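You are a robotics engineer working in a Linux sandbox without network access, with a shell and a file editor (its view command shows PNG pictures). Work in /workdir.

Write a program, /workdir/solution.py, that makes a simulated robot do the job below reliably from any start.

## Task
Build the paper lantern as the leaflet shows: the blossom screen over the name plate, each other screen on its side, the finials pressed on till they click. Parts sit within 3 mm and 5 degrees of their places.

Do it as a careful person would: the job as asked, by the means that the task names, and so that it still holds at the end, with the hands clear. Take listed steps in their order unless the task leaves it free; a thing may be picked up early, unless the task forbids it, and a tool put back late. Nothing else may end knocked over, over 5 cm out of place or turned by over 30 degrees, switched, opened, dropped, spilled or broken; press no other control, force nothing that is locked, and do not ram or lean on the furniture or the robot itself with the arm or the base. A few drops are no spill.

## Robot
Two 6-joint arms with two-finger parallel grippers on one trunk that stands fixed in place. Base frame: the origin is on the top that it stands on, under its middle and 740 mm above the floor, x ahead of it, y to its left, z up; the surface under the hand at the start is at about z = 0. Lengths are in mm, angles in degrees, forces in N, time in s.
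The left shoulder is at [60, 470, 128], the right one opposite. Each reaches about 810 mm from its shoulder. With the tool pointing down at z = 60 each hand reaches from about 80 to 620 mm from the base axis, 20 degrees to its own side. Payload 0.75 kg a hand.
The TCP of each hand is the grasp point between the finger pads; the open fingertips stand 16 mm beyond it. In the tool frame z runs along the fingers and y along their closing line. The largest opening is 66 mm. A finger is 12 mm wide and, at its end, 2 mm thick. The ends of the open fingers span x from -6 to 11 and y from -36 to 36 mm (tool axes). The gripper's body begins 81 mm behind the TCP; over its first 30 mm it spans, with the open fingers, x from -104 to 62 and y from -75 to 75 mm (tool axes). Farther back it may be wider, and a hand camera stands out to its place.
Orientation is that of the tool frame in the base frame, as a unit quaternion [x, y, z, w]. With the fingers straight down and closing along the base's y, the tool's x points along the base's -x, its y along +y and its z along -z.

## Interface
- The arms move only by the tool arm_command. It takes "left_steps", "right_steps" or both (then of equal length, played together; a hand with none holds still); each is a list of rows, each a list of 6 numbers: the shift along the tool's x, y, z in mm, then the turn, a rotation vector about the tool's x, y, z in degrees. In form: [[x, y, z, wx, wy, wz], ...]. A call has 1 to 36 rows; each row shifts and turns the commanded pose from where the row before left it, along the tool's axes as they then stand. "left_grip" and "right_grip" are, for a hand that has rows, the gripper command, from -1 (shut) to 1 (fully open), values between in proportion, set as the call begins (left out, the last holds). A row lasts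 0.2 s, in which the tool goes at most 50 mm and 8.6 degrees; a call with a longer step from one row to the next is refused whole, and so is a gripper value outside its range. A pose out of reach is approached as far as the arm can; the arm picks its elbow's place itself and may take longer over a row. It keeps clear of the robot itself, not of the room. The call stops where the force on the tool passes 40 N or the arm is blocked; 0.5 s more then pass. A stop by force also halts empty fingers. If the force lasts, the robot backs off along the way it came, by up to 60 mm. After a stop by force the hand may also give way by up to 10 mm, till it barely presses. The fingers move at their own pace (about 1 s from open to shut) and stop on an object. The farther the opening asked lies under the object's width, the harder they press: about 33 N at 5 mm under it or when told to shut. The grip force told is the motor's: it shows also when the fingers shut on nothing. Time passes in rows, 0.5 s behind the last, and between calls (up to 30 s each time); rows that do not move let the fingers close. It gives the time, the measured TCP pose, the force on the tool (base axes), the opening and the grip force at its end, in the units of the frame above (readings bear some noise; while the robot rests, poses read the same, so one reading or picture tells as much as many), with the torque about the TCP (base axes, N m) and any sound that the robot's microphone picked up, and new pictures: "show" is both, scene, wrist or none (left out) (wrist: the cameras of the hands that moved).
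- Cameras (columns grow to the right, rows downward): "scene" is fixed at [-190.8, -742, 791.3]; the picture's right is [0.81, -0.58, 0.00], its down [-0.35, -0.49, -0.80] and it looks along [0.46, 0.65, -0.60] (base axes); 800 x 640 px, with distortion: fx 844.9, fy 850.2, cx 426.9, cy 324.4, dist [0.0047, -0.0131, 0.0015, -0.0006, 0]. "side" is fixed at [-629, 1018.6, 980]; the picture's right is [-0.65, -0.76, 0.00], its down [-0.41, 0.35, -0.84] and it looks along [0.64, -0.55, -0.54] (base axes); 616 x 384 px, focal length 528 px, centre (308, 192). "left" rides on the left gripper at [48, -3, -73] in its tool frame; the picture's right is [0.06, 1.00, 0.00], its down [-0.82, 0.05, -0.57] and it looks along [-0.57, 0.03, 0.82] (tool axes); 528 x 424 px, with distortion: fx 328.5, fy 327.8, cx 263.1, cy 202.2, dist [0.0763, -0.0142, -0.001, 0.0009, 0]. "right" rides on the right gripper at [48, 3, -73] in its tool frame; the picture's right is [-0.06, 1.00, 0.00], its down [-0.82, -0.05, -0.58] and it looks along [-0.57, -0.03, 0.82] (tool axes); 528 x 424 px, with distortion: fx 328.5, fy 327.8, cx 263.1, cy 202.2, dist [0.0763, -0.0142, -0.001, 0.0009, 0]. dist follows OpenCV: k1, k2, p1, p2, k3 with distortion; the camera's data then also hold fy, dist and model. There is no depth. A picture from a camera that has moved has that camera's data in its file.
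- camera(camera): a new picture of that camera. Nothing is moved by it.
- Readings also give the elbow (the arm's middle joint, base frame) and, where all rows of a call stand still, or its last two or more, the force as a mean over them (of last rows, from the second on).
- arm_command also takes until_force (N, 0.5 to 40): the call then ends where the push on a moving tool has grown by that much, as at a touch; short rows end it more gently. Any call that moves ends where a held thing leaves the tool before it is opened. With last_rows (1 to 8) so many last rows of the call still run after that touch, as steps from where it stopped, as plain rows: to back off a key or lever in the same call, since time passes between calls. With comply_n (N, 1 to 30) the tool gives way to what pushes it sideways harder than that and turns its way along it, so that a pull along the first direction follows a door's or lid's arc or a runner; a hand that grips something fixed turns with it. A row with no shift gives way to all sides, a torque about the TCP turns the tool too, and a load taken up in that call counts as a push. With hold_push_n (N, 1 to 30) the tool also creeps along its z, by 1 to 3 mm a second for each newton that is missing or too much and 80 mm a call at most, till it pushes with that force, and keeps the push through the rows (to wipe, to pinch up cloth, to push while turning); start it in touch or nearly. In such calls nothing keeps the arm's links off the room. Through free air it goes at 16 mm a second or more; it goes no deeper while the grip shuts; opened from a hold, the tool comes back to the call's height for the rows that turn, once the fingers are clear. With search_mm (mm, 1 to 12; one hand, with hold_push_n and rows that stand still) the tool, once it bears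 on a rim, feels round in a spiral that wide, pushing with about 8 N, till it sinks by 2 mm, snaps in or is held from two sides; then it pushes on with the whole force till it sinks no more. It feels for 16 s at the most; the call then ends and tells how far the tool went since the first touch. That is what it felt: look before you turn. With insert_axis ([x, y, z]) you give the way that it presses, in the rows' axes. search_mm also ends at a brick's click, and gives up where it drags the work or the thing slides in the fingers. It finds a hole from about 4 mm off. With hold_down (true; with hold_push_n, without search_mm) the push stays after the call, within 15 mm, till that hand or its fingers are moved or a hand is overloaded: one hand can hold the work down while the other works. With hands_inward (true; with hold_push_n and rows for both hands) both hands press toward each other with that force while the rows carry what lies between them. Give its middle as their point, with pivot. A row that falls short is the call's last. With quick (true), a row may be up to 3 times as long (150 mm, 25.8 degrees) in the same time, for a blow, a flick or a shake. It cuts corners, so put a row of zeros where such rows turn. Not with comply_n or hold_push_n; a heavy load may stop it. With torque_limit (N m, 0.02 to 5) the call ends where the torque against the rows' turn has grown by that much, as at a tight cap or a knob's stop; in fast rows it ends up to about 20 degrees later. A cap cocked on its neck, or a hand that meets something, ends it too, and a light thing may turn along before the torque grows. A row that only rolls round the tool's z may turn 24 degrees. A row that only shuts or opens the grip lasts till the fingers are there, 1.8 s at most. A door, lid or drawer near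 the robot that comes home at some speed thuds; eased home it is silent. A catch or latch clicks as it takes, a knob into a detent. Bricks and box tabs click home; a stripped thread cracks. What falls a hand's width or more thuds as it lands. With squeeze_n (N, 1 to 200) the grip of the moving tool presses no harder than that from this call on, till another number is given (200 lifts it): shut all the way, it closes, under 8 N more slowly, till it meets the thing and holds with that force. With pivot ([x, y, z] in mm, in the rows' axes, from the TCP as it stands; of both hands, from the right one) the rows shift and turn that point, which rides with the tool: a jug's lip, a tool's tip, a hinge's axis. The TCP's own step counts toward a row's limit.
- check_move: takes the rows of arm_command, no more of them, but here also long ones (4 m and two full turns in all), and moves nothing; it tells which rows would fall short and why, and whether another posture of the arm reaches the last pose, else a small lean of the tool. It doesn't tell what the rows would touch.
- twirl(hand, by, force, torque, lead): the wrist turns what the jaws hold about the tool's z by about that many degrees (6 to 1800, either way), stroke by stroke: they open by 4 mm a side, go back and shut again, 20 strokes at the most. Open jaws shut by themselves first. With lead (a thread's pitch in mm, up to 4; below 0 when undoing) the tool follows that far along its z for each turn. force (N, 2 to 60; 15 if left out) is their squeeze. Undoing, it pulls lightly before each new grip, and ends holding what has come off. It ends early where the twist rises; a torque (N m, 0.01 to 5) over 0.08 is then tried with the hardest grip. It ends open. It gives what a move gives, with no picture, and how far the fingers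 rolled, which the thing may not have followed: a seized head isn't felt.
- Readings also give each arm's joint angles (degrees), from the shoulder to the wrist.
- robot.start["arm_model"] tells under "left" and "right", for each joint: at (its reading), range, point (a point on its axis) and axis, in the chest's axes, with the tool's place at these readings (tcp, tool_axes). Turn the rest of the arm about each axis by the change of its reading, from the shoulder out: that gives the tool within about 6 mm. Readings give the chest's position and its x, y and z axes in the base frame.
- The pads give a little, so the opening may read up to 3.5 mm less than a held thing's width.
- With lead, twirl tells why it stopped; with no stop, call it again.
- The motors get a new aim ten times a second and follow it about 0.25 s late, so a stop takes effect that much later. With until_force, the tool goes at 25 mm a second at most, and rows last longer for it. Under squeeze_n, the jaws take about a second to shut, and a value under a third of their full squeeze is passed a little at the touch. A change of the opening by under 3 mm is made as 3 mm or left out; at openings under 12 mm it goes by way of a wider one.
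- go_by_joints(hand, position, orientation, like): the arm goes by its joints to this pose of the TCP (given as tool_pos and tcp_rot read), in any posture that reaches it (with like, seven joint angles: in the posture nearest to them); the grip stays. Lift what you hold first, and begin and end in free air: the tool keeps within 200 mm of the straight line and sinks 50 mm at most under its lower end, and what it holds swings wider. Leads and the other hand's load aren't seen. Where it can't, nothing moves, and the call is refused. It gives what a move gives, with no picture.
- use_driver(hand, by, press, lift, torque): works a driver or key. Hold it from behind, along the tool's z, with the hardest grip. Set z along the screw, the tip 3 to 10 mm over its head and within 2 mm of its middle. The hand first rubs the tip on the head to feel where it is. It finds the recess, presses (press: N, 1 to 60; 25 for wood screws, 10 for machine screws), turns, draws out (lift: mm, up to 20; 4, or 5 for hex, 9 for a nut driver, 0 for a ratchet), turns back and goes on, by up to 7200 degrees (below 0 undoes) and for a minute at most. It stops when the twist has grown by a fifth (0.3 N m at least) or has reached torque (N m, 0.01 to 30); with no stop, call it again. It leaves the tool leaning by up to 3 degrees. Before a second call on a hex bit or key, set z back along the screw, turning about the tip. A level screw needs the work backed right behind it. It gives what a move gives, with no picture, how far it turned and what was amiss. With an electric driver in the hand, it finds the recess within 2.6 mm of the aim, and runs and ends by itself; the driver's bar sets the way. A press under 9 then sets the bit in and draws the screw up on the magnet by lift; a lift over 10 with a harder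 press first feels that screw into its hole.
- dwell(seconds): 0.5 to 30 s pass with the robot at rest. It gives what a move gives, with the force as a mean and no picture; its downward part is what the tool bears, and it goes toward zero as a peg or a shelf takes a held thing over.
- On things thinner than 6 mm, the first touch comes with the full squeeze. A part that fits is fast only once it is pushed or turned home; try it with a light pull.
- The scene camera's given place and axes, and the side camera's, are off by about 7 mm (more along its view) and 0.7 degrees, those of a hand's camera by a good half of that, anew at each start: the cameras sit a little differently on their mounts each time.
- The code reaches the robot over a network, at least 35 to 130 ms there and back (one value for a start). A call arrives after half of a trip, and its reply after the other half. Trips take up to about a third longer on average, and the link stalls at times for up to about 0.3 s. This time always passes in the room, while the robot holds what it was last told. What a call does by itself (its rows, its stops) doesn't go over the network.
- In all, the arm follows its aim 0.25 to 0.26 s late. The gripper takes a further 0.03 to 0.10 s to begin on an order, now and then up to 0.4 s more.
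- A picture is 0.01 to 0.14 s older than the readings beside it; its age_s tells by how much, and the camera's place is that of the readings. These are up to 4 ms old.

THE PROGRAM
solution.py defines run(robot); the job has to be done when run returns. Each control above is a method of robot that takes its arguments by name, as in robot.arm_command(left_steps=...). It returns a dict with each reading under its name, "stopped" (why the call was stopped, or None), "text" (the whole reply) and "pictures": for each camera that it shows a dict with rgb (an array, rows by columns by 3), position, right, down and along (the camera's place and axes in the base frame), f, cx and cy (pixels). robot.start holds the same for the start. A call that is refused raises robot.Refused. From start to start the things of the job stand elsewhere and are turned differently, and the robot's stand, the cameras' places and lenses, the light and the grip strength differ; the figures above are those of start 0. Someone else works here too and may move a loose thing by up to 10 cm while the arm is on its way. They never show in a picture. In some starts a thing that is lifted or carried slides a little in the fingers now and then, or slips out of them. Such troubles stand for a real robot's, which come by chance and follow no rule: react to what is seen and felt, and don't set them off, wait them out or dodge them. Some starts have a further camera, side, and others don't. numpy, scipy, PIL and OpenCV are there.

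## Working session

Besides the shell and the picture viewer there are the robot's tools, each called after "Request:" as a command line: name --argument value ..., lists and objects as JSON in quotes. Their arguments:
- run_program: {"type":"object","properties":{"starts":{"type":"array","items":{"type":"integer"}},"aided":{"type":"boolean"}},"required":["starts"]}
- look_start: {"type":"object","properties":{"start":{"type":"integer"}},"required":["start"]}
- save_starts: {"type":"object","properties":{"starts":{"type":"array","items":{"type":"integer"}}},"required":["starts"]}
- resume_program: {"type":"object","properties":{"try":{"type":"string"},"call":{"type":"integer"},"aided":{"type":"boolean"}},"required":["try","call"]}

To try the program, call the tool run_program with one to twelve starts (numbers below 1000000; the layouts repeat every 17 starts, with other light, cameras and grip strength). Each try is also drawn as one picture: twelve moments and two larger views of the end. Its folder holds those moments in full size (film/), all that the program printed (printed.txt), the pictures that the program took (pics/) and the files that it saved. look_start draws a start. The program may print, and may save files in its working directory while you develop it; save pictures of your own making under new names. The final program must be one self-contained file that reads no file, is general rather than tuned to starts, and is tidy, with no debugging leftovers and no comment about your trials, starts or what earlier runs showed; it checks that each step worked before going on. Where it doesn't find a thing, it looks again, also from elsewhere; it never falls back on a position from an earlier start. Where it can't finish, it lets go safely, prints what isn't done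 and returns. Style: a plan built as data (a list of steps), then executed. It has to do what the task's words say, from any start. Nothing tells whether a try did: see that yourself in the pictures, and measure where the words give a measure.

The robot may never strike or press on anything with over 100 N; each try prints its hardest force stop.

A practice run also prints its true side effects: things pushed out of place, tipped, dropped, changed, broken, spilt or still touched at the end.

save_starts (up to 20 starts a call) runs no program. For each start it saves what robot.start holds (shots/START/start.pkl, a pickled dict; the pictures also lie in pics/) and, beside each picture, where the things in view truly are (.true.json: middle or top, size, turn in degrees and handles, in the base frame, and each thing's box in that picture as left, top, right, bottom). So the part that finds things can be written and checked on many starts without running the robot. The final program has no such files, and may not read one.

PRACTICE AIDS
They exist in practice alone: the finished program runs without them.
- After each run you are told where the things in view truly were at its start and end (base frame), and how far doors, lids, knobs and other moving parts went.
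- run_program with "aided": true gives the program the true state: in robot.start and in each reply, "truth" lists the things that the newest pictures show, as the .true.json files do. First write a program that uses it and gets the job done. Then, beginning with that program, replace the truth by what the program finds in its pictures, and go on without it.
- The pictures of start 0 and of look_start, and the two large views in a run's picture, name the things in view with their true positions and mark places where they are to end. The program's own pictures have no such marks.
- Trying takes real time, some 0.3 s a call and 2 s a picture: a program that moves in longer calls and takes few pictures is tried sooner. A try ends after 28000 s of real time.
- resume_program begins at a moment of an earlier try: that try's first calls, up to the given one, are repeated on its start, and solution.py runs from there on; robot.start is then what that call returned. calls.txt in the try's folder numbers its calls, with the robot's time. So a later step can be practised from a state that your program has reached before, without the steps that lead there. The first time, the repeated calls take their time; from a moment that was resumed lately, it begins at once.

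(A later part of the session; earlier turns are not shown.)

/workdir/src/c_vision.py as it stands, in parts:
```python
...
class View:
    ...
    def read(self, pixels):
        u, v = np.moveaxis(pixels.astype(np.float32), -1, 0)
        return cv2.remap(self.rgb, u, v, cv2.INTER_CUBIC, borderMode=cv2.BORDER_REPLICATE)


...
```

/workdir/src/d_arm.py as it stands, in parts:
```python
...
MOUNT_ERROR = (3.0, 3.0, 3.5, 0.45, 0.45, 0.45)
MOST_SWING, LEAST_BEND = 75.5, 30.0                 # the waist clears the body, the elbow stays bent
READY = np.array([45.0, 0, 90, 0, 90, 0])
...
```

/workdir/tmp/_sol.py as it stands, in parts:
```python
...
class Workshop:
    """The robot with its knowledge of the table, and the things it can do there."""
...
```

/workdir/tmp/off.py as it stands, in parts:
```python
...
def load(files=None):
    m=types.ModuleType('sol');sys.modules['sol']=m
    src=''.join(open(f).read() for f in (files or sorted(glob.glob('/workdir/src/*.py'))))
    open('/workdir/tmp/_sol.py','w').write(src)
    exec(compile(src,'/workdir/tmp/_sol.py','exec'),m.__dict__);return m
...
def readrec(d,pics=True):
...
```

```bash
cd /workdir && cat src/f_work.py tmp/dev.py tmp/e6.py tmp/mk.sh tmp/rec.py
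```

```text
# ---------------------------------------------------------------- how each kind of part is handled

def hand_pose(place, yaw, tilt=0):
    """Fingers down at place, the camera looking towards yaw, the fingertips swung that way by tilt."""
    return pose(place) @ turn(Z, yaw) @ pose(axes=FINGERS_DOWN) @ turn(Y, -tilt)


def up(T, height):
    return shift(z=height) @ T


# grasps: hand poses in the part's axes; width, opening: finger gaps; symmetry: degrees after which it is alike;
# lift: how far it is drawn straight out; stages: heights over its seat at which it meets something, highest first
Handling = namedtuple("Handling", "grasps width opening symmetry lift stages")
HANDLING = {
    "post": Handling([hand_pose((0, 0, 108), yaw, tilt) for yaw in range(0, 360, 90)
                      for tilt in (0, 8, -8, 16, -16, 24, -24)], 20, 36, 360, 25, [TENON]),
    "crown": Handling([turn(Z, side) @ hand_pose((0, CROWN_BAR, 18), yaw, tilt) for side in range(0, 360, 90)
                       for yaw in (0, 180) for tilt in (0, 12)], 28.7, 44, 90, 25, [POST_TOP - POST_BODY]),
    "finial": Handling([hand_pose((0, 0, 21), yaw, tilt) for yaw in range(0, 360, 20)
                        for tilt in (0, 10, -10, 20, -20, 30)], 22.8, 38, 20, 25, [11]),
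    **dict.fromkeys(SCREENS, Handling(
        [turn(Z, yaw) @ hand_pose((-along, 0, SCREEN_HEIGHT - 2), 0, tilt) for yaw in (0, 180)
         for along in (18, 28) for tilt in (10, 18, 26, 34, 42)], 6, 26, 180, 30,
        [POST_TOP - TENON, POST_BODY - TENON])),
}
FLAT = np.array([1.0, 1, 0, 0, 0, 0.6])             # the ways a thing can move on the table
SLIDING = np.array([1.0, 0.1, 1, 0.15, 0.8, 0.15])  # the ways it can move between the pads


class Workshop:
    """The robot with its knowledge of the table, and the things it can do there."""

    def __init__(self, robot):
        self.world = World()
        self.left, self.right = (Arm(robot, self.world, side) for side in ("left", "right"))
        self.things = []
        for arm in (self.left, self.right):
            fit(self.world, [View(robot.start["pictures"][arm.side], arm.camera)], starts=8)

    def add(self, name, parent, local, spread):
        self.things.append(self.world.add(name, parent, local, spread, SHAPES[name]))
        return self.things[-1]

    def named(self, name):
        return [thing for thing in self.things if thing.name == name]

    @property
    def base(self):
        return self.named("base")[0]

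    def other(self, arm):
        return self.right if arm is self.left else self.left

    def standing(self):
        """The things that are known and that no hand holds."""
        return [t for t in self.things if t.shape and t not in (self.left.load, self.right.load)]

    # ---- room to move

    def safe_height(self):
        return 22 + max([150] + [apply(t.pose, t.shape.corners)[:, 2].max() for t in self.standing()])

    def room(self, points, ignore=None):
        """How far points keep from all that stands on the table."""
        least = 60.0
        for thing in self.standing():
            local = apply(inverse(thing.pose), points)
            corners = thing.shape.corners
            local = local[((local > corners.min(0) - least) & (local < corners.max(0) + least)).all(1)]
            if thing is not ignore and len(local):
                least = min(least, *(solid.distance(local).min() for solid in thing.shape.solids))
        return least

    def go(self, arm, target, gap=None):
        arm.travel(target, self.safe_height(), gap)

    def park(self, arm):
        """Draw an arm back to its own side of the table."""
        place = arm.shoulder + [230, -0.1 * arm.shoulder[1], 130]
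        if length(arm.hand.place - place) > 40:
            self.go(arm, hand_pose(place, 0))

    # ---- looking

    def look(self, *arms):
        views = [arm.view() for arm in arms]
        for thing in self.standing():
            if thing.parent is None and "rack" not in thing.name:
                self.world.loosen(thing, 0.3 * FLAT)
        for arm in (self.left, self.right):
            if arm.load:
                self.world.loosen(arm.load, 0.7 * SLIDING, inverse(arm.load.local))
        fit(self.world, views)
        self.views, self.seen = views, support(self.world, views)

    def eye_pose(self, arm, point, distance, yaw, tilt):
        """A hand pose whose camera sees point clear of the fingers."""
        T = hand_pose((0, 0, 0), yaw, tilt)
        T[:3, 3] = point - distance * (T @ turn(Y, -16))[:3, 2] - apply(T, arm.camera.local[:3, 3])
        return T

    def watch(self, arm, point, across=None):
        """Bring arm's camera to where it sees point well, if possible square to the direction across."""
        ahead = np.degrees(np.arctan2(*arm.outward(point)[1::-1]))
        options = []
        for swing, tilt, distance in itertools.product(range(-40, 41, 20), (25, 35, 45), (240, 280, 330)):
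            T = self.eye_pose(arm, point, distance, ahead + swing, tilt)
            sight = unit(point - (T @ arm.camera.local)[:3, 3])
            cost = abs(swing) / 40 + abs(tilt - 45) / 10 + distance / 40
            options.append((cost + (0 if across is None else 6 * abs(sight @ across)), T, sight))
        for _, T, sight in sorted(options, key=lambda option: option[0]):
            ray = point - np.outer(np.arange(40, 220, 8), sight)
            if arm.strain(T) < 1 and self.room(apply(T, arm.body(OPEN))) > 25 and self.room(ray) > 0:
                return self.go(arm, T, OPEN)
        self.go(arm, self.eye_pose(arm, point, 360, ahead, 25), OPEN)

    # ---- choosing a grasp

    def awkwardness(self, arm, hand, rise, handling, part):
        """What speaks against having the hand at this pose and up to rise above it."""
        angles = arm.nearest(hand, READY)
        strain = max(arm.strain(hand), arm.strain(up(hand, rise)))
        if strain > 20:
            return np.inf
        body = arm.body(handling.opening)
        room = self.room(np.vstack([apply(up(hand, rise * k), body) for k in (0, 0.5, 1)]), part)
        return 4 * strain + 6 * max(0, 6 - room) + abs(angles[5]) / 30 + max(0, 50 - angles[2]) / 5

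    def best_grasp(self, arm, part, seat=None):
        """The cost, the grasp and the one of seat's equivalents that suit arm best for bringing part there."""
        handling, known = HANDLING[part.name], {}

        def putting(hand):
            key = np.round(hand, 2).tobytes()
            if key not in known:
                known[key] = 2 * self.awkwardness(arm, hand, handling.stages[0] + 10, handling, part)
            return known[key]

        seats = [seat @ turn(Z, degrees) for degrees in range(0, 360, handling.symmetry)]
        best = (np.inf, None, None)
        for grasp in sorted(handling.grasps, key=lambda grasp: -lean(grasp)):
            cost = (180 - lean(grasp)) / 3
            if cost < best[0]:
                cost += self.awkwardness(arm, part.pose @ grasp, handling.lift, handling, part)
            if cost < best[0]:
                chosen = min(seats, key=lambda S: putting(S @ grasp))
                best = min(best, (cost + putting(chosen @ grasp), grasp, chosen), key=lambda option: option[0])
        return best

    # ---- taking and putting

    def check_hold(self, arm):
        width = HANDLING[arm.load.name].width
        if not width - 3.8 < arm.gap < width + 2.5:
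            raise Trouble(f"the fingers do not hold the {arm.load.name}")

    def take(self, arm, part, grasp):
        handling = HANDLING[part.name]
        self.go(arm, up(part.pose @ grasp, 75), handling.opening)
        self.look(arm)
        arm.ease(up(part.pose @ grasp, 38), 12)
        self.look(arm)
        arm.ease(up(part.pose @ grasp, 20), 8)
        arm.ease(up(part.pose @ grasp, 8), 6)
        arm.ease(part.pose @ grasp, free=False)
        print("TAKE", part.name, step_between(part.pose @ grasp, arm.hand.pose))
        arm.set_gap(0)
        offset = step_between(arm.hand.pose, part.pose @ grasp) * [1, 0, 1, 0, 1, 0]
        self.world.hang(part, arm.hand, step_pose(offset) @ inverse(grasp), FIXED)
        self.world.loosen(part, (1, 0.6, 1, 0.8, 1.5, 1.2), grasp)
        arm.load = part
        self.check_hold(arm)
        arm.ease(up(arm.hand.pose, handling.lift), 6, free=False)
        self.look(arm)
        print("  in hand", step_between(np.eye(4), part.local @ grasp), arm.gap)

    def let_go(self, arm, parent):
        part = arm.load
        arm.set_gap(HANDLING[part.name].opening)
        self.world.hang(part, parent, inverse(parent.pose) @ part.pose if parent else part.pose, (1, 1, 1.5, 1, 1, 1))
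        arm.load = None
        arm.ease(up(arm.hand.pose, 55), 10, free=False)

    def insert(self, arm, seat):
        """Lower what arm holds into its seat, given in the base's axes."""
        part, watcher = arm.load, self.other(arm)
        stages = HANDLING[part.name].stages

        def hand_at(height):
            return up(self.base.pose @ seat @ inverse(part.local), height)

        def miss():
            return step_between(self.base.pose @ seat, part.pose)

        self.go(arm, hand_at(stages[0] + 30))
        self.watch(watcher, up(self.base.pose @ seat, stages[-1])[:3, 3],
                   (self.base.pose @ seat)[:3, 0] if part.name in SCREENS else None)
        self.world.loosen(part, 3 * SLIDING, inverse(part.local))
        self.look(arm, watcher)
        arm.ease(hand_at(stages[0] + 16))
        for stage in stages:
            for height in (9, 4.5, 3, 2.5, 2):
                arm.ease(hand_at(stage + height))
                self.look(arm, watcher)
                print("  hover", stage, height, miss(), self.world.spread(part, self.base))
                if height < 5 and length(miss()[:2]) < 0.9:
                    break
        for height in [h for h in (stages[-1] - 7, 60, 20) if 3 < h < stages[-1]] + [0] * (part.name != "finial"):
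            arm.ease(hand_at(height), free=False)
            self.look(arm, watcher)
            print("  down", height, miss(), arm.force)
        if part.name == "finial":
            self.press(arm)
            self.look(arm, watcher)
            print("  pressed", miss(), arm.force)
        self.let_go(arm, self.base)
        self.look(arm, watcher)
        print("SEATED", part.name, miss())

    def press(self, arm):
        axis = (arm.hand.pose[:3, :3].T @ -Z).tolist()
        for force in (8, 16, 24, 30):
            arm.play([arm.aim] * 8, hold_push_n=force, insert_axis=axis)
            print(force, arm.hand.place, arm.force, [l for l in arm.text.split("\n") if not l.startswith(("left_", "right", "chest"))])
        arm.forget_aim()

    def put_down(self, arm, place):
        part = arm.load
        self.go(arm, up(place @ inverse(part.local), 30))
        self.look(arm)
        for height in (14, 6, 1.5):
            arm.ease(up(place @ inverse(part.local), height))
        arm.ease(up(place @ inverse(part.local), -0.5), free=False)
        print("PUT", step_between(place, part.pose), arm.force)
        self.let_go(arm, None)
        self.look(arm)

    def fit_part(self, part, seat):
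        arm = self.left
        if part.name == "finial":
            spot = shift(420, 0)
            self.park(self.left)
            cost, grasp, chosen = self.best_grasp(self.right, part, spot)
            print("relay", cost)
            self.take(self.right, part, grasp)
            self.put_down(self.right, chosen)
        cost, grasp, chosen = self.best_grasp(arm, part, self.base.pose @ seat)
        print("grasp", part.name, round(cost, 1), 180 - lean(grasp), grasp[:3, 3])
        seat = inverse(self.base.pose) @ chosen
        if length(part.place - self.right.hand.place) < 330:
            self.park(self.right)
        self.take(arm, part, grasp)
        self.insert(arm, seat)


import pickle,time,os
np.set_printoptions(precision=2,suppress=True,linewidth=200)
def overlay(world,view,sc=2):
    e=expected_edges(world,view)
    o,s=find_edges(view,e,np.full(len(e.owner),4.))
    ok=((np.abs(o)<1.2)&(s>.15)).any(1)
    im=cv2.resize((255*(np.clip(view.rgb,0,255)/255)**.75).astype('u1')[...,::-1].copy(),None,fx=sc,fy=sc,interpolation=cv2.INTER_CUBIC)
    for p,k in zip(e.pixel,ok):
        cv2.circle(im,tuple(np.round(((p+.5)*sc-.5)*16).astype(int)),16,(0,255,0) if k else (255,0,255),-1,cv2.LINE_AA,4)
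    return im
_look=Workshop.look
def _dev_look(s,*arms,**k):
    r=_look(s,*arms,**k);n=s.left.robot.count
    print('look',n,''.join(a.side[0] for a in arms),' '.join(f'{t.name}:{a}/{b:.2f}' for t,(a,b) in s.seen.items() if a>5 and t.name!='finger'))
    for a,v in zip(arms,s.views): cv2.imwrite(f'o{n:03d}_{a.side}.jpg',overlay(s.world,v))
    return r
Workshop.look=_dev_look
def flat_pose(x,y,z,a): return shift(x,y,z)@turn(Z,a)
def seed_truth(s,T):
    f=[2,2,0,0,0,1.5]
    g=lambda k:[t for t in T if k in t['name']]
    P=lambda t:flat_pose(*t['centre'][:2],t['foot_top_z'][0],t['yaw'])
    s.add('base',None,P(g('base')[0]),f)
    c=np.mean([t['centre'] for t in g('post')],0);r=s.add('post rack',None,shift(*c[:2]),f)
    for t in g('post'): s.add('post',r,inverse(r.pose)@P(t),[.5,.5,0,.2,.2,.5])
    c=np.mean([t['centre'] for t in g('screen')],0);r=s.add('screen rack',None,shift(*c[:2]),f)
    for k in SCREENS: s.add(k,r,inverse(r.pose)@P(g(k+' ')[0]),[.5,.5,0,.5,0,.3])
    s.add('crown',None,P(g('crown')[0]),f)
    for t in g('finial'): s.add('finial',None,P(t),[2,2,0,0,0,0])
def offs(arm): return np.array([heading(inverse(l@turn(Z,a))@j.local) for l,a,j in zip(arm.links,arm.angles,arm.joints)])
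class _P(pickle.Pickler):
    def persistent_id(s,o):
        if isinstance(o,Recorder): return 'robot'
        if isinstance(o,type) and globals().get(o.__name__) is o: return 'c:'+o.__name__
        for k,v in SHAPES.items():
            if o is v: return 's:'+k
def dump_state(shop,extra=None):
    v,shop.views=getattr(shop,'views',None),None
    _P(open(f'state{shop.left.robot.count}.pkl','wb')).dump((shop,extra));shop.views=v
def load_state(f,robot):
    class U(pickle.Unpickler):
        def persistent_load(s,k): return robot if k=='robot' else globals()[k[2:]] if k[0]=='c' else SHAPES[k[2:]]
    return U(open(f,'rb')).load()
def run(robot):
    robot=Recorder(robot);s=Workshop(robot);L,R=s.left,s.right
    seed_truth(s,robot.start['truth'])
    s.go(R,s.eye_pose(R,s.named('screen rack')[0].place,330,65,15));s.look(R)
    s.go(R,s.eye_pose(R,s.base.place,330,70,35));s.look(R)
    s.go(L,s.eye_pose(L,s.named('crown')[0].place,330,-25,0));s.look(L)
    s.go(L,s.eye_pose(L,s.base.place,330,-60,10));s.look(L,R)
    steps=[(s.named('post')[i],shift(*CORNERS[k],BASE_TOP-TENON)@turn(Z,180+90*k)) for i,k in zip((3,2,1,0),(0,3,1,2))]
    steps+=[(s.named(c)[0],turn(Z,90*k)@shift(62,0,BASE_TOP)@turn(Z,90)) for c,k in(('blue',2),('red',1),('pink',3),('green',0))]
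    top=BASE_TOP-TENON+POST_BODY
    steps+=[(s.named('crown')[0],shift(z=top))]+[(f,shift(*c,top+CROWN_TOP)) for f,c in zip(s.named('finial'),CORNERS)]
    for i,(p,S) in enumerate(steps):
        dump_state(s,steps[i:]);s.fit_part(p,S)
    print(offs(L),offs(R))
#!/bin/bash
# usage: mk.sh extra.py ...
cd /workdir; cat src/*.py tmp/rec.py "$@" > solution.py; python3 -m py_compile solution.py


class Recorder:
    def __init__(s,robot):
        import pickle
        s.count=0;s._r=robot;s.start=robot.start;s.Refused=robot.Refused;s._f=open('rec.pkl','wb');s._p=pickle;s._save('start',{},robot.start)
    def _save(s,name,k,r):
        r=dict(r)
        if r.get('pictures'): r['pictures']={c:{**p,'rgb':cv2.imencode('.png',np.asarray(p['rgb']))[1]} for c,p in r['pictures'].items()}
        s._p.dump((name,k,r),s._f);s._f.flush()
    def __getattr__(s,name):
        def call(**k):
            s.count+=1
            try: r=getattr(s._r,name)(**k)
            except s._r.Refused as e:
                s._save(name,k,{'refused':str(e)});raise
            s._save(name,k,r);return r
        return call
```

Request:
run_program --starts '[1]' --aided true

```text
start 1: the program crashed; ended at 0 s after 0 calls; force stops 0; side effects: none; picture: runs/013_start1/film.png
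truly, at the start (base frame, mm): lantern base middle [234.0, 127.0, 54.0], turned -90.0 degrees; grooved post middle [185.0, 342.0, 81.0], turned -90.0 degrees; grooved post middle [245.0, 342.0, 81.0], turned 0.0 degrees; grooved post middle [185.0, 287.0, 81.0], turned -90.0 degrees; grooved post middle [245.0, 287.0, 81.0], turned 180.0 degrees; pink blossom screen middle [250.0, -95.0, 59.0], turned -90.0 degrees; green bamboo screen middle [150.0, -95.0, 59.0], turned -90.0 degrees; red leaf screen middle [300.0, -95.0, 59.0], turned -90.0 degrees; blue snowflake screen middle [200.0, -95.0, 59.0], turned -90.0 degrees; crown frame middle [379.0, 315.0, 16.0], turned -93.0 degrees; finial middle [152.0, -219.0, 16.0], turned 174.0 degrees; finial middle [187.0, -282.0, 16.0], turned 174.0 degrees; finial middle [318.0, -196.0, 16.0], turned -179.0 degrees; finial middle [298.0, -292.0, 16.0], turned -167.0 degrees; lantern leaflet middle [606.0, 540.0, 133.0], turned -89.0 degrees
truly, at the end (base frame, mm): lantern base middle [234.0, 127.0, 54.0], turned -90.0 degrees; grooved post middle [185.0, 342.0, 81.0], turned -90.0 degrees; grooved post middle [245.0, 342.0, 81.0], turned 0.0 degrees; grooved post middle [185.0, 287.0, 81.0], turned -90.0 degrees; grooved post middle [245.0, 287.0, 81.0], turned 180.0 degrees; pink blossom screen middle [250.0, -95.0, 59.0], turned -90.0 degrees; green bamboo screen middle [150.0, -95.0, 59.0], turned -90.0 degrees; red leaf screen middle [300.0, -95.0, 59.0], turned -90.0 degrees; blue snowflake screen middle [200.0, -95.0, 59.0], turned -90.0 degrees; crown frame middle [379.0, 315.0, 16.0], turned -93.0 degrees; finial middle [152.0, -219.0, 16.0], turned 174.0 degrees; finial middle [187.0, -282.0, 16.0],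 turned 174.0 degrees; finial middle [318.0, -196.0, 16.0], turned -179.0 degrees; finial middle [298.0, -292.0, 16.0], turned -167.0 degrees; lantern leaflet middle [606.0, 540.0, 133.0], turned -89.0 degrees
Traceback (most recent call last):
  File "solution.py", line 1086, in run
    s.go(R,s.eye_pose(R,s.named('screen rack')[0].place,330,65,15));s.look(R)
    ~~~~^^^^^^^^^^^^^^^^^^^^^^^^^^^^^^^^^^^^^^^^^^^^^^^^^^^^^^^^^^^
  File "solution.py", line 841, in go
    arm.travel(target, self.safe_height(), gap)
    ~~~~~~~~~~^^^^^^^^^^^^^^^^^^^^^^^^^^^^^^^^^
  File "solution.py", line 735, in travel
    up = self.line(self.angles, raised(self.hand.pose))
  File "solution.py", line 717, in line
    way.append(self.within_reach(T @ step_pose(step * k / count), way[-1]))
               ~~~~~~~~~~~~~~~~~^^^^^^^^^^^^^^^^^^^^^^^^^^^^^^^^^^^^^^^^^^
  File "solution.py", line 635, in within_reach
    raise Trouble(f"the {self.side} arm cannot reach {np.round(target[:3, 3])}")
<run_path>.Trouble: the right arm cannot reach [289.  -1. 224.]
```

```bash
cd /workdir && cat tmp/fake.py tmp/off.py && cat > tmp/t1.py <<'E'
exec(open('tmp/off.py').read())
import pickle
st=pickle.load(open('shots/1/start.pkl','rb'))
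class R: start=st
s=Workshop(R)
for a in (s.left,s.right):
    print(a.angles,a.limits,a.hand.place, st[a.side+'_joint angles'])
E
python3 tmp/t1.py
```

```text
from off import *
m=load(['solution.py'])
import json
class R: start=pickle.load(open('shots/1/start.pkl','rb'))
s=m.Workshop(R);m.seed_truth(s,json.load(open(glob.glob('shots/1/pics/*scene.true.json')[0]))['things'])
for p,S in [(s.named('post')[0],m.shift(62,62,18)),(s.named('green')[0],m.shift(62,0,33)@m.turn(m.Z,90)),(s.named('crown')[0],m.shift(0,0,144))]:
    t=time.time();c,g,S=s.best_grasp(s.left,p,s.base.pose@S);print(c,180-m.lean(g),g[:3,3],time.time()-t)
t=time.time();c,g,S=s.best_grasp(s.right,s.named('finial')[0],m.shift(420,0));print(c,180-m.lean(g),time.time()-t)
import sys,types,pickle,glob,time,numpy as np,cv2
sys.path.insert(0,'/workdir/tmp')
np.set_printoptions(precision=2,suppress=True,linewidth=200)
def load(files=None):
    m=types.ModuleType('sol');sys.modules['sol']=m
    src=''.join(open(f).read() for f in (files or sorted(glob.glob('/workdir/src/*.py'))))
    open('/workdir/tmp/_sol.py','w').write(src)
    exec(compile(src,'/workdir/tmp/_sol.py','exec'),m.__dict__);return m
def overlay(m,world,view,sc=2):
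    e=m.expected_edges(world,view)
    o,s=m.find_edges(view,e,np.full(len(e.owner),4.))
    ok=((np.abs(o)<1.2)&(s>.15)).any(1)
    im=cv2.resize((255*(np.clip(view.rgb,0,255)/255)**.75).astype('u1')[...,::-1].copy(),None,fx=sc,fy=sc,interpolation=cv2.INTER_CUBIC)
    for p,k in zip(e.pixel,ok):
        cv2.circle(im,tuple(np.round(((p+.5)*sc-.5)*16).astype(int)),16 if sc>1.2 else 10,(0,255,0) if k else (255,0,255),-1,cv2.LINE_AA,4)
    return im
def mosaic(ims,nc,f='/workdir/tmp/a.png'):
    ims=list(ims)
    while len(ims)%nc: ims.append(ims[0]*0)
    cv2.imwrite(f,np.vstack([np.hstack(ims[i:i+nc]) for i in range(0,len(ims),nc)]))
def readrec(d,pics=True):
    out=[];f=open(d+'/rec.pkl','rb')
    while True:
        try: n,k,r=pickle.load(f)
        except Exception: return out
        if pics:
            for p in (r.get('pictures') or {}).values(): p['rgb']=cv2.imdecode(p['rgb'],1)
        out.append((n,k,r))

class Done(Exception): pass
class Replay:
    class Refused(Exception): pass
    def __init__(s,d,stop=None):
        s.R=readrec(glob.glob('/workdir/runs/'+d+'*')[0]);s.start=s.R[0][2];s.i=0;s.stop=stop
    def __getattr__(s,name):
        def call(**k):
            s.i+=1
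            if s.i>=len(s.R) or (s.stop and s.i>s.stop): raise Done()
            n,kk,r=s.R[s.i]
            assert n==name and kk.get('camera')==k.get('camera'),(s.i,n,name)
            if 'refused' in r: raise s.Refused(r['refused'])
            return r
        return call
def replay(m,d,stop=None):
    import os
    r=Replay(d,stop);m.Recorder=lambda x:x
    os.makedirs('/workdir/runs/off',exist_ok=True);os.chdir('/workdir/runs/off')
    try: m.run(r)
    except Done: pass
    os.chdir('/workdir');return rTraceback (most recent call last):
  File "/workdir/tmp/t1.py", line 5, in <module>
    s=Workshop(R)
      ^^^^^^^^
NameError: name 'Workshop' is not defined
```

```bash
cd /workdir && cat > tmp/t1.py <<'E'
from off import *
m=load()
for k in range(17):
    st=pickle.load(open(f'shots/{k}/start.pkl','rb'))
    class R: start=st
    s=m.Workshop(R)
    print(k,*[(a.angles,a.hand.place) for a in (s.left,s.right)])
print(s.left.limits,s.right.limits, st['arm_model']['right'])
E
python3 tmp/t1.py; sed -n 1,40p runs/013_start1/printed.txt
```

```text
0 (array([ 35.71, -14.16,  84.05,  -0.08, 110.79,  35.63]), array([274.4, 316.3, 337. ])) (array([ 0.04, -3.77, 99.14, -0.23, 85.48, -0.22]), array([ 395.6, -470.6,  203.6]))
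1 (array([13.42,  1.16, 85.06, -0.14, 94.69, 13.27]), array([412.3, 386.2, 246.8])) (array([ 64.05,  43.45,  23.28,  -0.01, 114.16,  63.63]), array([288.7,  -0.9, 223.7]))
2 (array([15.49, -7.18, 94.5 , -0.1 , 93.59, 15.35]), array([366.8, 385.2, 247.5])) (array([ 64.12,  46.37,  17.6 ,   0.17, 116.86,  63.9 ]), array([288.7,   2.3, 223.9]))
3 (array([41.34,  9.57, 78.3 , -0.17, 92.79, 40.97]), array([365.3, 201.8, 225.4])) (array([ 55.62,  38.82,  31.99,  -0.01, 110.29,  55.43]), array([350.2, -46.3, 223.4]))
4 (array([27.79, -1.97, 83.67, -0.07, 99.16, 27.64]), array([363.8, 310. , 273.6])) (array([ 63.91,  42.63,  24.9 ,   0.05, 113.51,  63.63]), array([288.9,  -2.6, 223.4]))
5 (array([ 36.55,  -8.42,  79.92,   0.07, 109.36,  36.41]), array([298. , 293.3, 329. ])) (array([ 0.09, -3.73, 99.05,  0.  , 85.52,  0.16]), array([ 395.7, -469.3,  203.7]))
6 (array([37.63, -5.47, 91.61,  0.02, 94.63, 37.37]), array([319.3, 269.8, 252.7])) (array([ 62.32,  31.62,  38.83,   0.03, 110.6 ,  62.15]), array([286.1, -39. , 252.9]))
7 (array([19.7 , -9.41, 92.51,  0.07, 97.77, 19.66]), array([346.6, 367.2, 269.9])) (array([ 0.17, -3.8 , 99.13, -0.23, 85.41, -0.2 ]), array([ 395.6, -469.7,  203.7]))
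8 (array([10.35, -8.5 , 90.29,  0.14, 98.93, 10.24]), array([364.1, 414. , 276.7])) (array([ 63.85,  42.55,  25.08,   0.05, 113.41,  63.7 ]), array([289.3,  -2.7, 223.3]))
9 (array([ 36.08, -11.99,  88.84,   0.09, 103.86,  35.97]), array([290.7, 301.4, 302.6])) (array([ 63.72,  39.86,  30.11,   0.05, 111.08,  63.43]), array([288.4,  -7.3, 223.5]))
10 (array([11.22, -2.28, 88.52, -0.17, 94.65, 11.07]), array([397.6, 403.6, 250.1])) (array([ 62.74,  31.19,  45.35,   0.02, 104.5 ,  62.45]), array([286.5, -30.6, 223.9]))
11 (array([49.77,  3.96, 77.65,  0.02, 99.33, 49.53]), array([301.3, 184.6, 267.3])) (array([ 54.85,  33.32,  41.61,   0.2 , 106.05,  54.6 ]), array([347.7, -60.2, 224.3]))
12 (array([ 24.45,  -0.38,  79.82,  -0.01, 101.38,  24.32]), array([378.4, 325.2, 283.9])) (array([ 61.11,  21.94,  52.82,   0.06, 106.19,  60.72]), array([278.8, -73. , 263.4]))
13 (array([ 11.16, -10.81,  89.11,  -0.08, 102.46,  11.12]), array([347.7, 413.3, 295.1])) (array([ 63.44,  37.22,  34.95,  -0.02, 108.98,  63.14]), array([288.1, -13.6, 223.2]))
14 (array([ 23.71,  -9.26,  89.86,  -0.07, 100.11,  23.65]), array([338.4, 348.1, 283.1])) (array([ 0.1 , -3.77, 99.14, -0.  , 85.37,  0.05]), array([ 395.8, -469.3,  203.6]))
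15 (array([ 48.91,  -4.65,  76.98,   0.  , 108.43,  48.65]), array([269.4, 230.2, 323.1])) (array([ 56.16,  44.58,  21.01,  -0.04, 115.36,  55.83]), array([351.4, -35.8, 224.1]))
16 (array([ 36.35,  -9.86,  84.19,   0.09, 106.37,  36.22]), array([296.3, 295.6, 315.1])) (array([-0.01, -3.8 , 99.14, -0.12, 85.39,  0.06]), array([ 395.7, -470.5,  203.6]))
[[-172.  -101.    30.  -172.  -102.  -172. ]
 [  75.5   67.   175.   172.   123.   172. ]] [[-172.  -101.    30.  -172.  -102.  -172. ]
 [  75.5   67.   175.   172.   123.   172. ]] {'at': [-0.01, -3.79, 0.0, 99.15, -0.12, 85.43, 0.08], 'range': [[-175.0, 175.0], [-104.0, 70.0], [0.0, 0.0], [2.0, 178.0], [-175.0, 175.0], [-105.0, 126.0], [-175.0, 175.0]], 'point': [[60.0, -470.0, -48.0], [60.0, -470.0, 0.0], [60.0, -470.0, 0.0], [99.6, -470.0, 303.3], [298.7, -470.1, 284.6], [398.3, -470.1, 275.3], [396.8, -470.3, 170.5]], 'axis': [[0.0, 0.0, 1.0], [0.0002, 1.0, 0.0], [0.0, 0.0, 0.0], [0.0002, 1.0, 0.0], [0.9956, -0.0002, -0.0935], [0.0001, 1.0, -0.002], [-0.0139, -0.002, -0.9999]], 'slides': [False, False, False, False, False, False, False], 'tcp': [395.6, -470.5, 75.5], 'tool_axes': [[-0.9999, 0.0023, 0.0131], [0.0023, 1.0, -0.0021], [-0.0131, -0.002, -0.9999]]}
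Traceback (most recent call last):
  File "solution.py", line 1086, in run
    s.go(R,s.eye_pose(R,s.named('screen rack')[0].place,330,65,15));s.look(R)
    ~~~~^^^^^^^^^^^^^^^^^^^^^^^^^^^^^^^^^^^^^^^^^^^^^^^^^^^^^^^^^^^
  File "solution.py", line 841, in go
    arm.travel(target, self.safe_height(), gap)
    ~~~~~~~~~~^^^^^^^^^^^^^^^^^^^^^^^^^^^^^^^^^
  File "solution.py", line 735, in travel
    up = self.line(self.angles, raised(self.hand.pose))
  File "solution.py", line 717, in line
    way.append(self.within_reach(T @ step_pose(step * k / count), way[-1]))
               ~~~~~~~~~~~~~~~~~^^^^^^^^^^^^^^^^^^^^^^^^^^^^^^^^^^^^^^^^^^
  File "solution.py", line 635, in within_reach
    raise Trouble(f"the {self.side} arm cannot reach {np.round(target[:3, 3])}")
<run_path>.Trouble: the right arm cannot reach [289.  -1. 224.]
```

```bash
cd /workdir && sed -i 's/MOST_SWING, LEAST_BEND = 75.5, 30.0 /MOST_SWING, LEAST_BEND = 75.5, 14.0 /' src/d_arm.py && tmp/mk.sh tmp/dev.py tmp/e6.py
```

```text
(no output)
```

Request:
run_program --starts '[1]' --aided true

```text
start 1: the program crashed; ended at 34 s after 21 calls; force stops 0; side effects: an post3 is still touched; picture: runs/014_start1/film.png
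truly, at the start (base frame, mm): lantern base middle [234.0, 127.0, 54.0], turned -90.0 degrees; grooved post middle [185.0, 342.0, 81.0], turned -90.0 degrees; grooved post middle [245.0, 342.0, 81.0], turned 0.0 degrees; grooved post middle [185.0, 287.0, 81.0], turned -90.0 degrees; grooved post middle [245.0, 287.0, 81.0], turned 180.0 degrees; pink blossom screen middle [250.0, -95.0, 59.0], turned -90.0 degrees; green bamboo screen middle [150.0, -95.0, 59.0], turned -90.0 degrees; red leaf screen middle [300.0, -95.0, 59.0], turned -90.0 degrees; blue snowflake screen middle [200.0, -95.0, 59.0], turned -90.0 degrees; crown frame middle [379.0, 315.0, 16.0], turned -93.0 degrees; finial middle [152.0, -219.0, 16.0], turned 174.0 degrees; finial middle [187.0, -282.0, 16.0], turned 174.0 degrees; finial middle [318.0, -196.0, 16.0], turned -179.0 degrees; finial middle [298.0, -292.0, 16.0], turned -167.0 degrees; lantern leaflet middle [606.0, 540.0, 133.0], turned -89.0 degrees
truly, at the end (base frame, mm): lantern base middle [234.0, 127.0, 54.0], turned -90.0 degrees; grooved post middle [185.0, 342.0, 81.0], turned -90.0 degrees; grooved post middle [245.0, 342.0, 81.0], turned 0.0 degrees; grooved post middle [185.0, 287.0, 81.0], turned -90.0 degrees; grooved post middle [308.0, 71.0, 130.0], turned 92.0 degrees; pink blossom screen middle [250.0, -95.0, 59.0], turned -90.0 degrees; green bamboo screen middle [150.0, -95.0, 59.0], turned -90.0 degrees; red leaf screen middle [300.0, -95.0, 59.0], turned -90.0 degrees; blue snowflake screen middle [200.0, -95.0, 59.0], turned -90.0 degrees; crown frame middle [379.0, 315.0, 16.0], turned -93.0 degrees; finial middle [152.0, -219.0, 16.0], turned 174.0 degrees; finial middle [187.0, -282.0, 16.0], turned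 174.0 degrees; finial middle [298.0, -292.0, 16.0], turned -167.0 degrees
post:27/0.81 screen rack:145/0.93 blue:160/0.75 red:150/0.93 pink:155/0.89 green:72/0.57 crown:123/0.88 finial:36/0.89
look 4 r base:241/0.94 post rack:27/0.85 post:16/0.69 post:32/0.78 post:38/0.87 post:71/0.59 blue:6/1.00 red:22/1.00 pink:60/0.97 crown:136/0.90
look 6 l base:69/0.91 crown:295/0.85
look 9 lr base:511/0.91 post rack:27/0.85 post:14/0.64 post:30/0.53 post:38/0.89 post:72/0.61 screen rack:87/0.92 blue:45/0.71 red:112/0.86 pink:146/0.88 crown:231/0.87
grasp post 3.3 0.0 [  0.   0. 108.]
look 11 l base:127/0.80 post rack:48/1.00 post:116/0.85 post:111/0.68 crown:237/0.90
look 13 l base:88/0.94 post rack:58/1.00 post:136/0.90 post:135/0.73 crown:196/0.94
TAKE post [ 0.57  0.17  0.24 -0.18  0.01  0.3 ]
look 19 l base:104/0.94 post rack:68/1.00 post:155/0.86 post:226/0.81 crown:59/0.97
  in hand [-0.06  0.1  -0.94  0.23 -0.69 -0.37] 19.1
Traceback (most recent call last):
  File "solution.py", line 1095, in run
    dump_state(s,steps[i:]);s.fit_part(p,S)
                            ~~~~~~~~~~^^^^^
  File "solution.py", line 1019, in fit_part
    self.insert(arm, seat)
    ~~~~~~~~~~~^^^^^^^^^^^
  File "solution.py", line 962, in insert
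    self.watch(watcher, up(self.base.pose @ seat, stages[-1])[:3, 3],
    ~~~~~~~~~~^^^^^^^^^^^^^^^^^^^^^^^^^^^^^^^^^^^^^^^^^^^^^^^^^^^^^^^
  File "solution.py", line 880, in watch
    return self.go(arm, T, OPEN)
           ~~~~~~~^^^^^^^^^^^^^^
  File "solution.py", line 841, in go
    arm.travel(target, self.safe_height(), gap)
    ~~~~~~~~~~^^^^^^^^^^^^^^^^^^^^^^^^^^^^^^^^^
  File "solution.py", line 738, in travel
    self.follow([angles + self.droop(angles)[0] for angles in (*up, *down, end)], 35, gap=gap)
    ~~~~~~~~~~~^^^^^^^^^^^^^^^^^^^^^^^^^^^^^^^^^^^^^^^^^^^^^^^^^^^^^^^^^^^^^^^^^^^^^^^^^^^^^^^
  File "solution.py", line 724, in follow
    self.play(aims[1:] + aims[-1:], **options)
    ~~~~~~~~~^^^^^^^^^^^^^^^^^^^^^^^^^^^^^^^^^
  File "solution.py", line 696, in play
    raise Trouble(f"the {self.side} arm did not get through: {reply['stopped'] or 'out of reach'}")
<run_path>.Trouble: the right arm did not get through: out of reach
```

```bash
cd /workdir && cat > tmp/t2.py <<'E'
from off import *
R=readrec(glob.glob('runs/'+sys.argv[1]+'*')[0],False)
for i in map(int,sys.argv[2:]):
    n,k,r=R[i];print(i,n,{a:(np.round(b,1).tolist() if 'steps' not in a else len(b)) for a,b in k.items() if a!='camera'});print(r.get('text',r))
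E
python3 tmp/t2.py 014 20 21
```

```text
20 arm_command {'left_steps': 23}
t: 32.8
left_tool_pos: [297.0, 63.1, 164.0]
left_tcp_rot: [0.677, 0.736, 0.011, -0.009]
left_ft_force: [4.2, -5.8, 1.2]
left_torque: [0.08, 0.02, -0.01]
left_finger_gap: 19.1
left_grasp_force: 33.0
left_joint angles: [60.2, 23.9, 0.0, 68.9, -1.0, 88.6, -25.1]
left_elbow: [147.0, 317.2, 378.0]
right_tool_pos: [179.2, -43.6, 181.4]
right_tcp_rot: [-0.546, 0.782, 0.18, 0.242]
right_ft_force: [0.4, -0.6, 1.0]
right_torque: [0.0, 0.0, -0.02]
right_finger_gap: 66.1
right_grasp_force: 0.0
right_joint angles: [75.4, -3.6, 0.0, 110.3, -3.6, 38.4, 7.7]
right_elbow: [69.9, -430.9, 430.9]
left joints allow a turn about the tool's z of: [150.0, -200.0]
chest position: [0.1, -0.2, 128.0]
chest axes: [[1.0, 0.0, 0.0], [0.0, 1.0, 0.0], [0.0, 0.0, 1.0]]
21 arm_command {'right_grip': 1.0, 'right_steps': 6}
t: 34.2
left_tool_pos: [308.1, 70.2, 164.9]
left_tcp_rot: [0.659, 0.752, 0.014, -0.006]
left_ft_force: [5.6, -1.8, 0.7]
left_torque: [-0.35, 0.37, 0.26]
left_finger_gap: 19.1
left_grasp_force: 33.4
left_joint angles: [58.7, 23.7, 0.0, 69.0, -1.3, 88.5, -23.7]
left_elbow: [151.2, 320.0, 379.0]
right_tool_pos: [250.7, -21.9, 202.3]
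right_tcp_rot: [-0.532, 0.816, 0.133, 0.184]
right_ft_force: [-5.3, -7.0, -1.9]
right_torque: [0.25, -0.23, -0.25]
right_finger_gap: 65.9
right_grasp_force: 0.1
right_joint angles: [66.5, 8.1, 0.0, 88.7, 1.4, 57.2, -0.3]
right_elbow: [99.9, -376.9, 417.1]
right hand out of reach, approached as far as the arm can: row 4 (row 4: the arm would meet the other arm; short by 10.0 mm and 1.0 degrees)
right joints allow a turn about the tool's z of: [170.0, -170.0]
chest position: [0.1, -0.2, 128.0]
chest axes: [[1.0, 0.0, 0.0], [0.0, 1.0, 0.0], [0.0, 0.0, 1.0]]
```

```bash
cd /workdir && python3 - <<'E'
import cv2
a=cv2.imread(sorted(__import__('glob').glob('runs/014_start1/film/*'))[-1]);print(a.shape)
import glob;print(sorted(glob.glob('runs/014_start1/film/*')))
E
```

```text
(400, 640, 3)
['runs/014_start1/film/00_0s.png', 'runs/014_start1/film/01_6s.png', 'runs/014_start1/film/02_6s.png', 'runs/014_start1/film/03_12s.png', 'runs/014_start1/film/04_12s.png', 'runs/014_start1/film/05_18s.png', 'runs/014_start1/film/06_18s.png', 'runs/014_start1/film/07_25s.png', 'runs/014_start1/film/08_25s.png', 'runs/014_start1/film/09_33s.png', 'runs/014_start1/film/10_33s.png', 'runs/014_start1/film/11_34s.png']
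```

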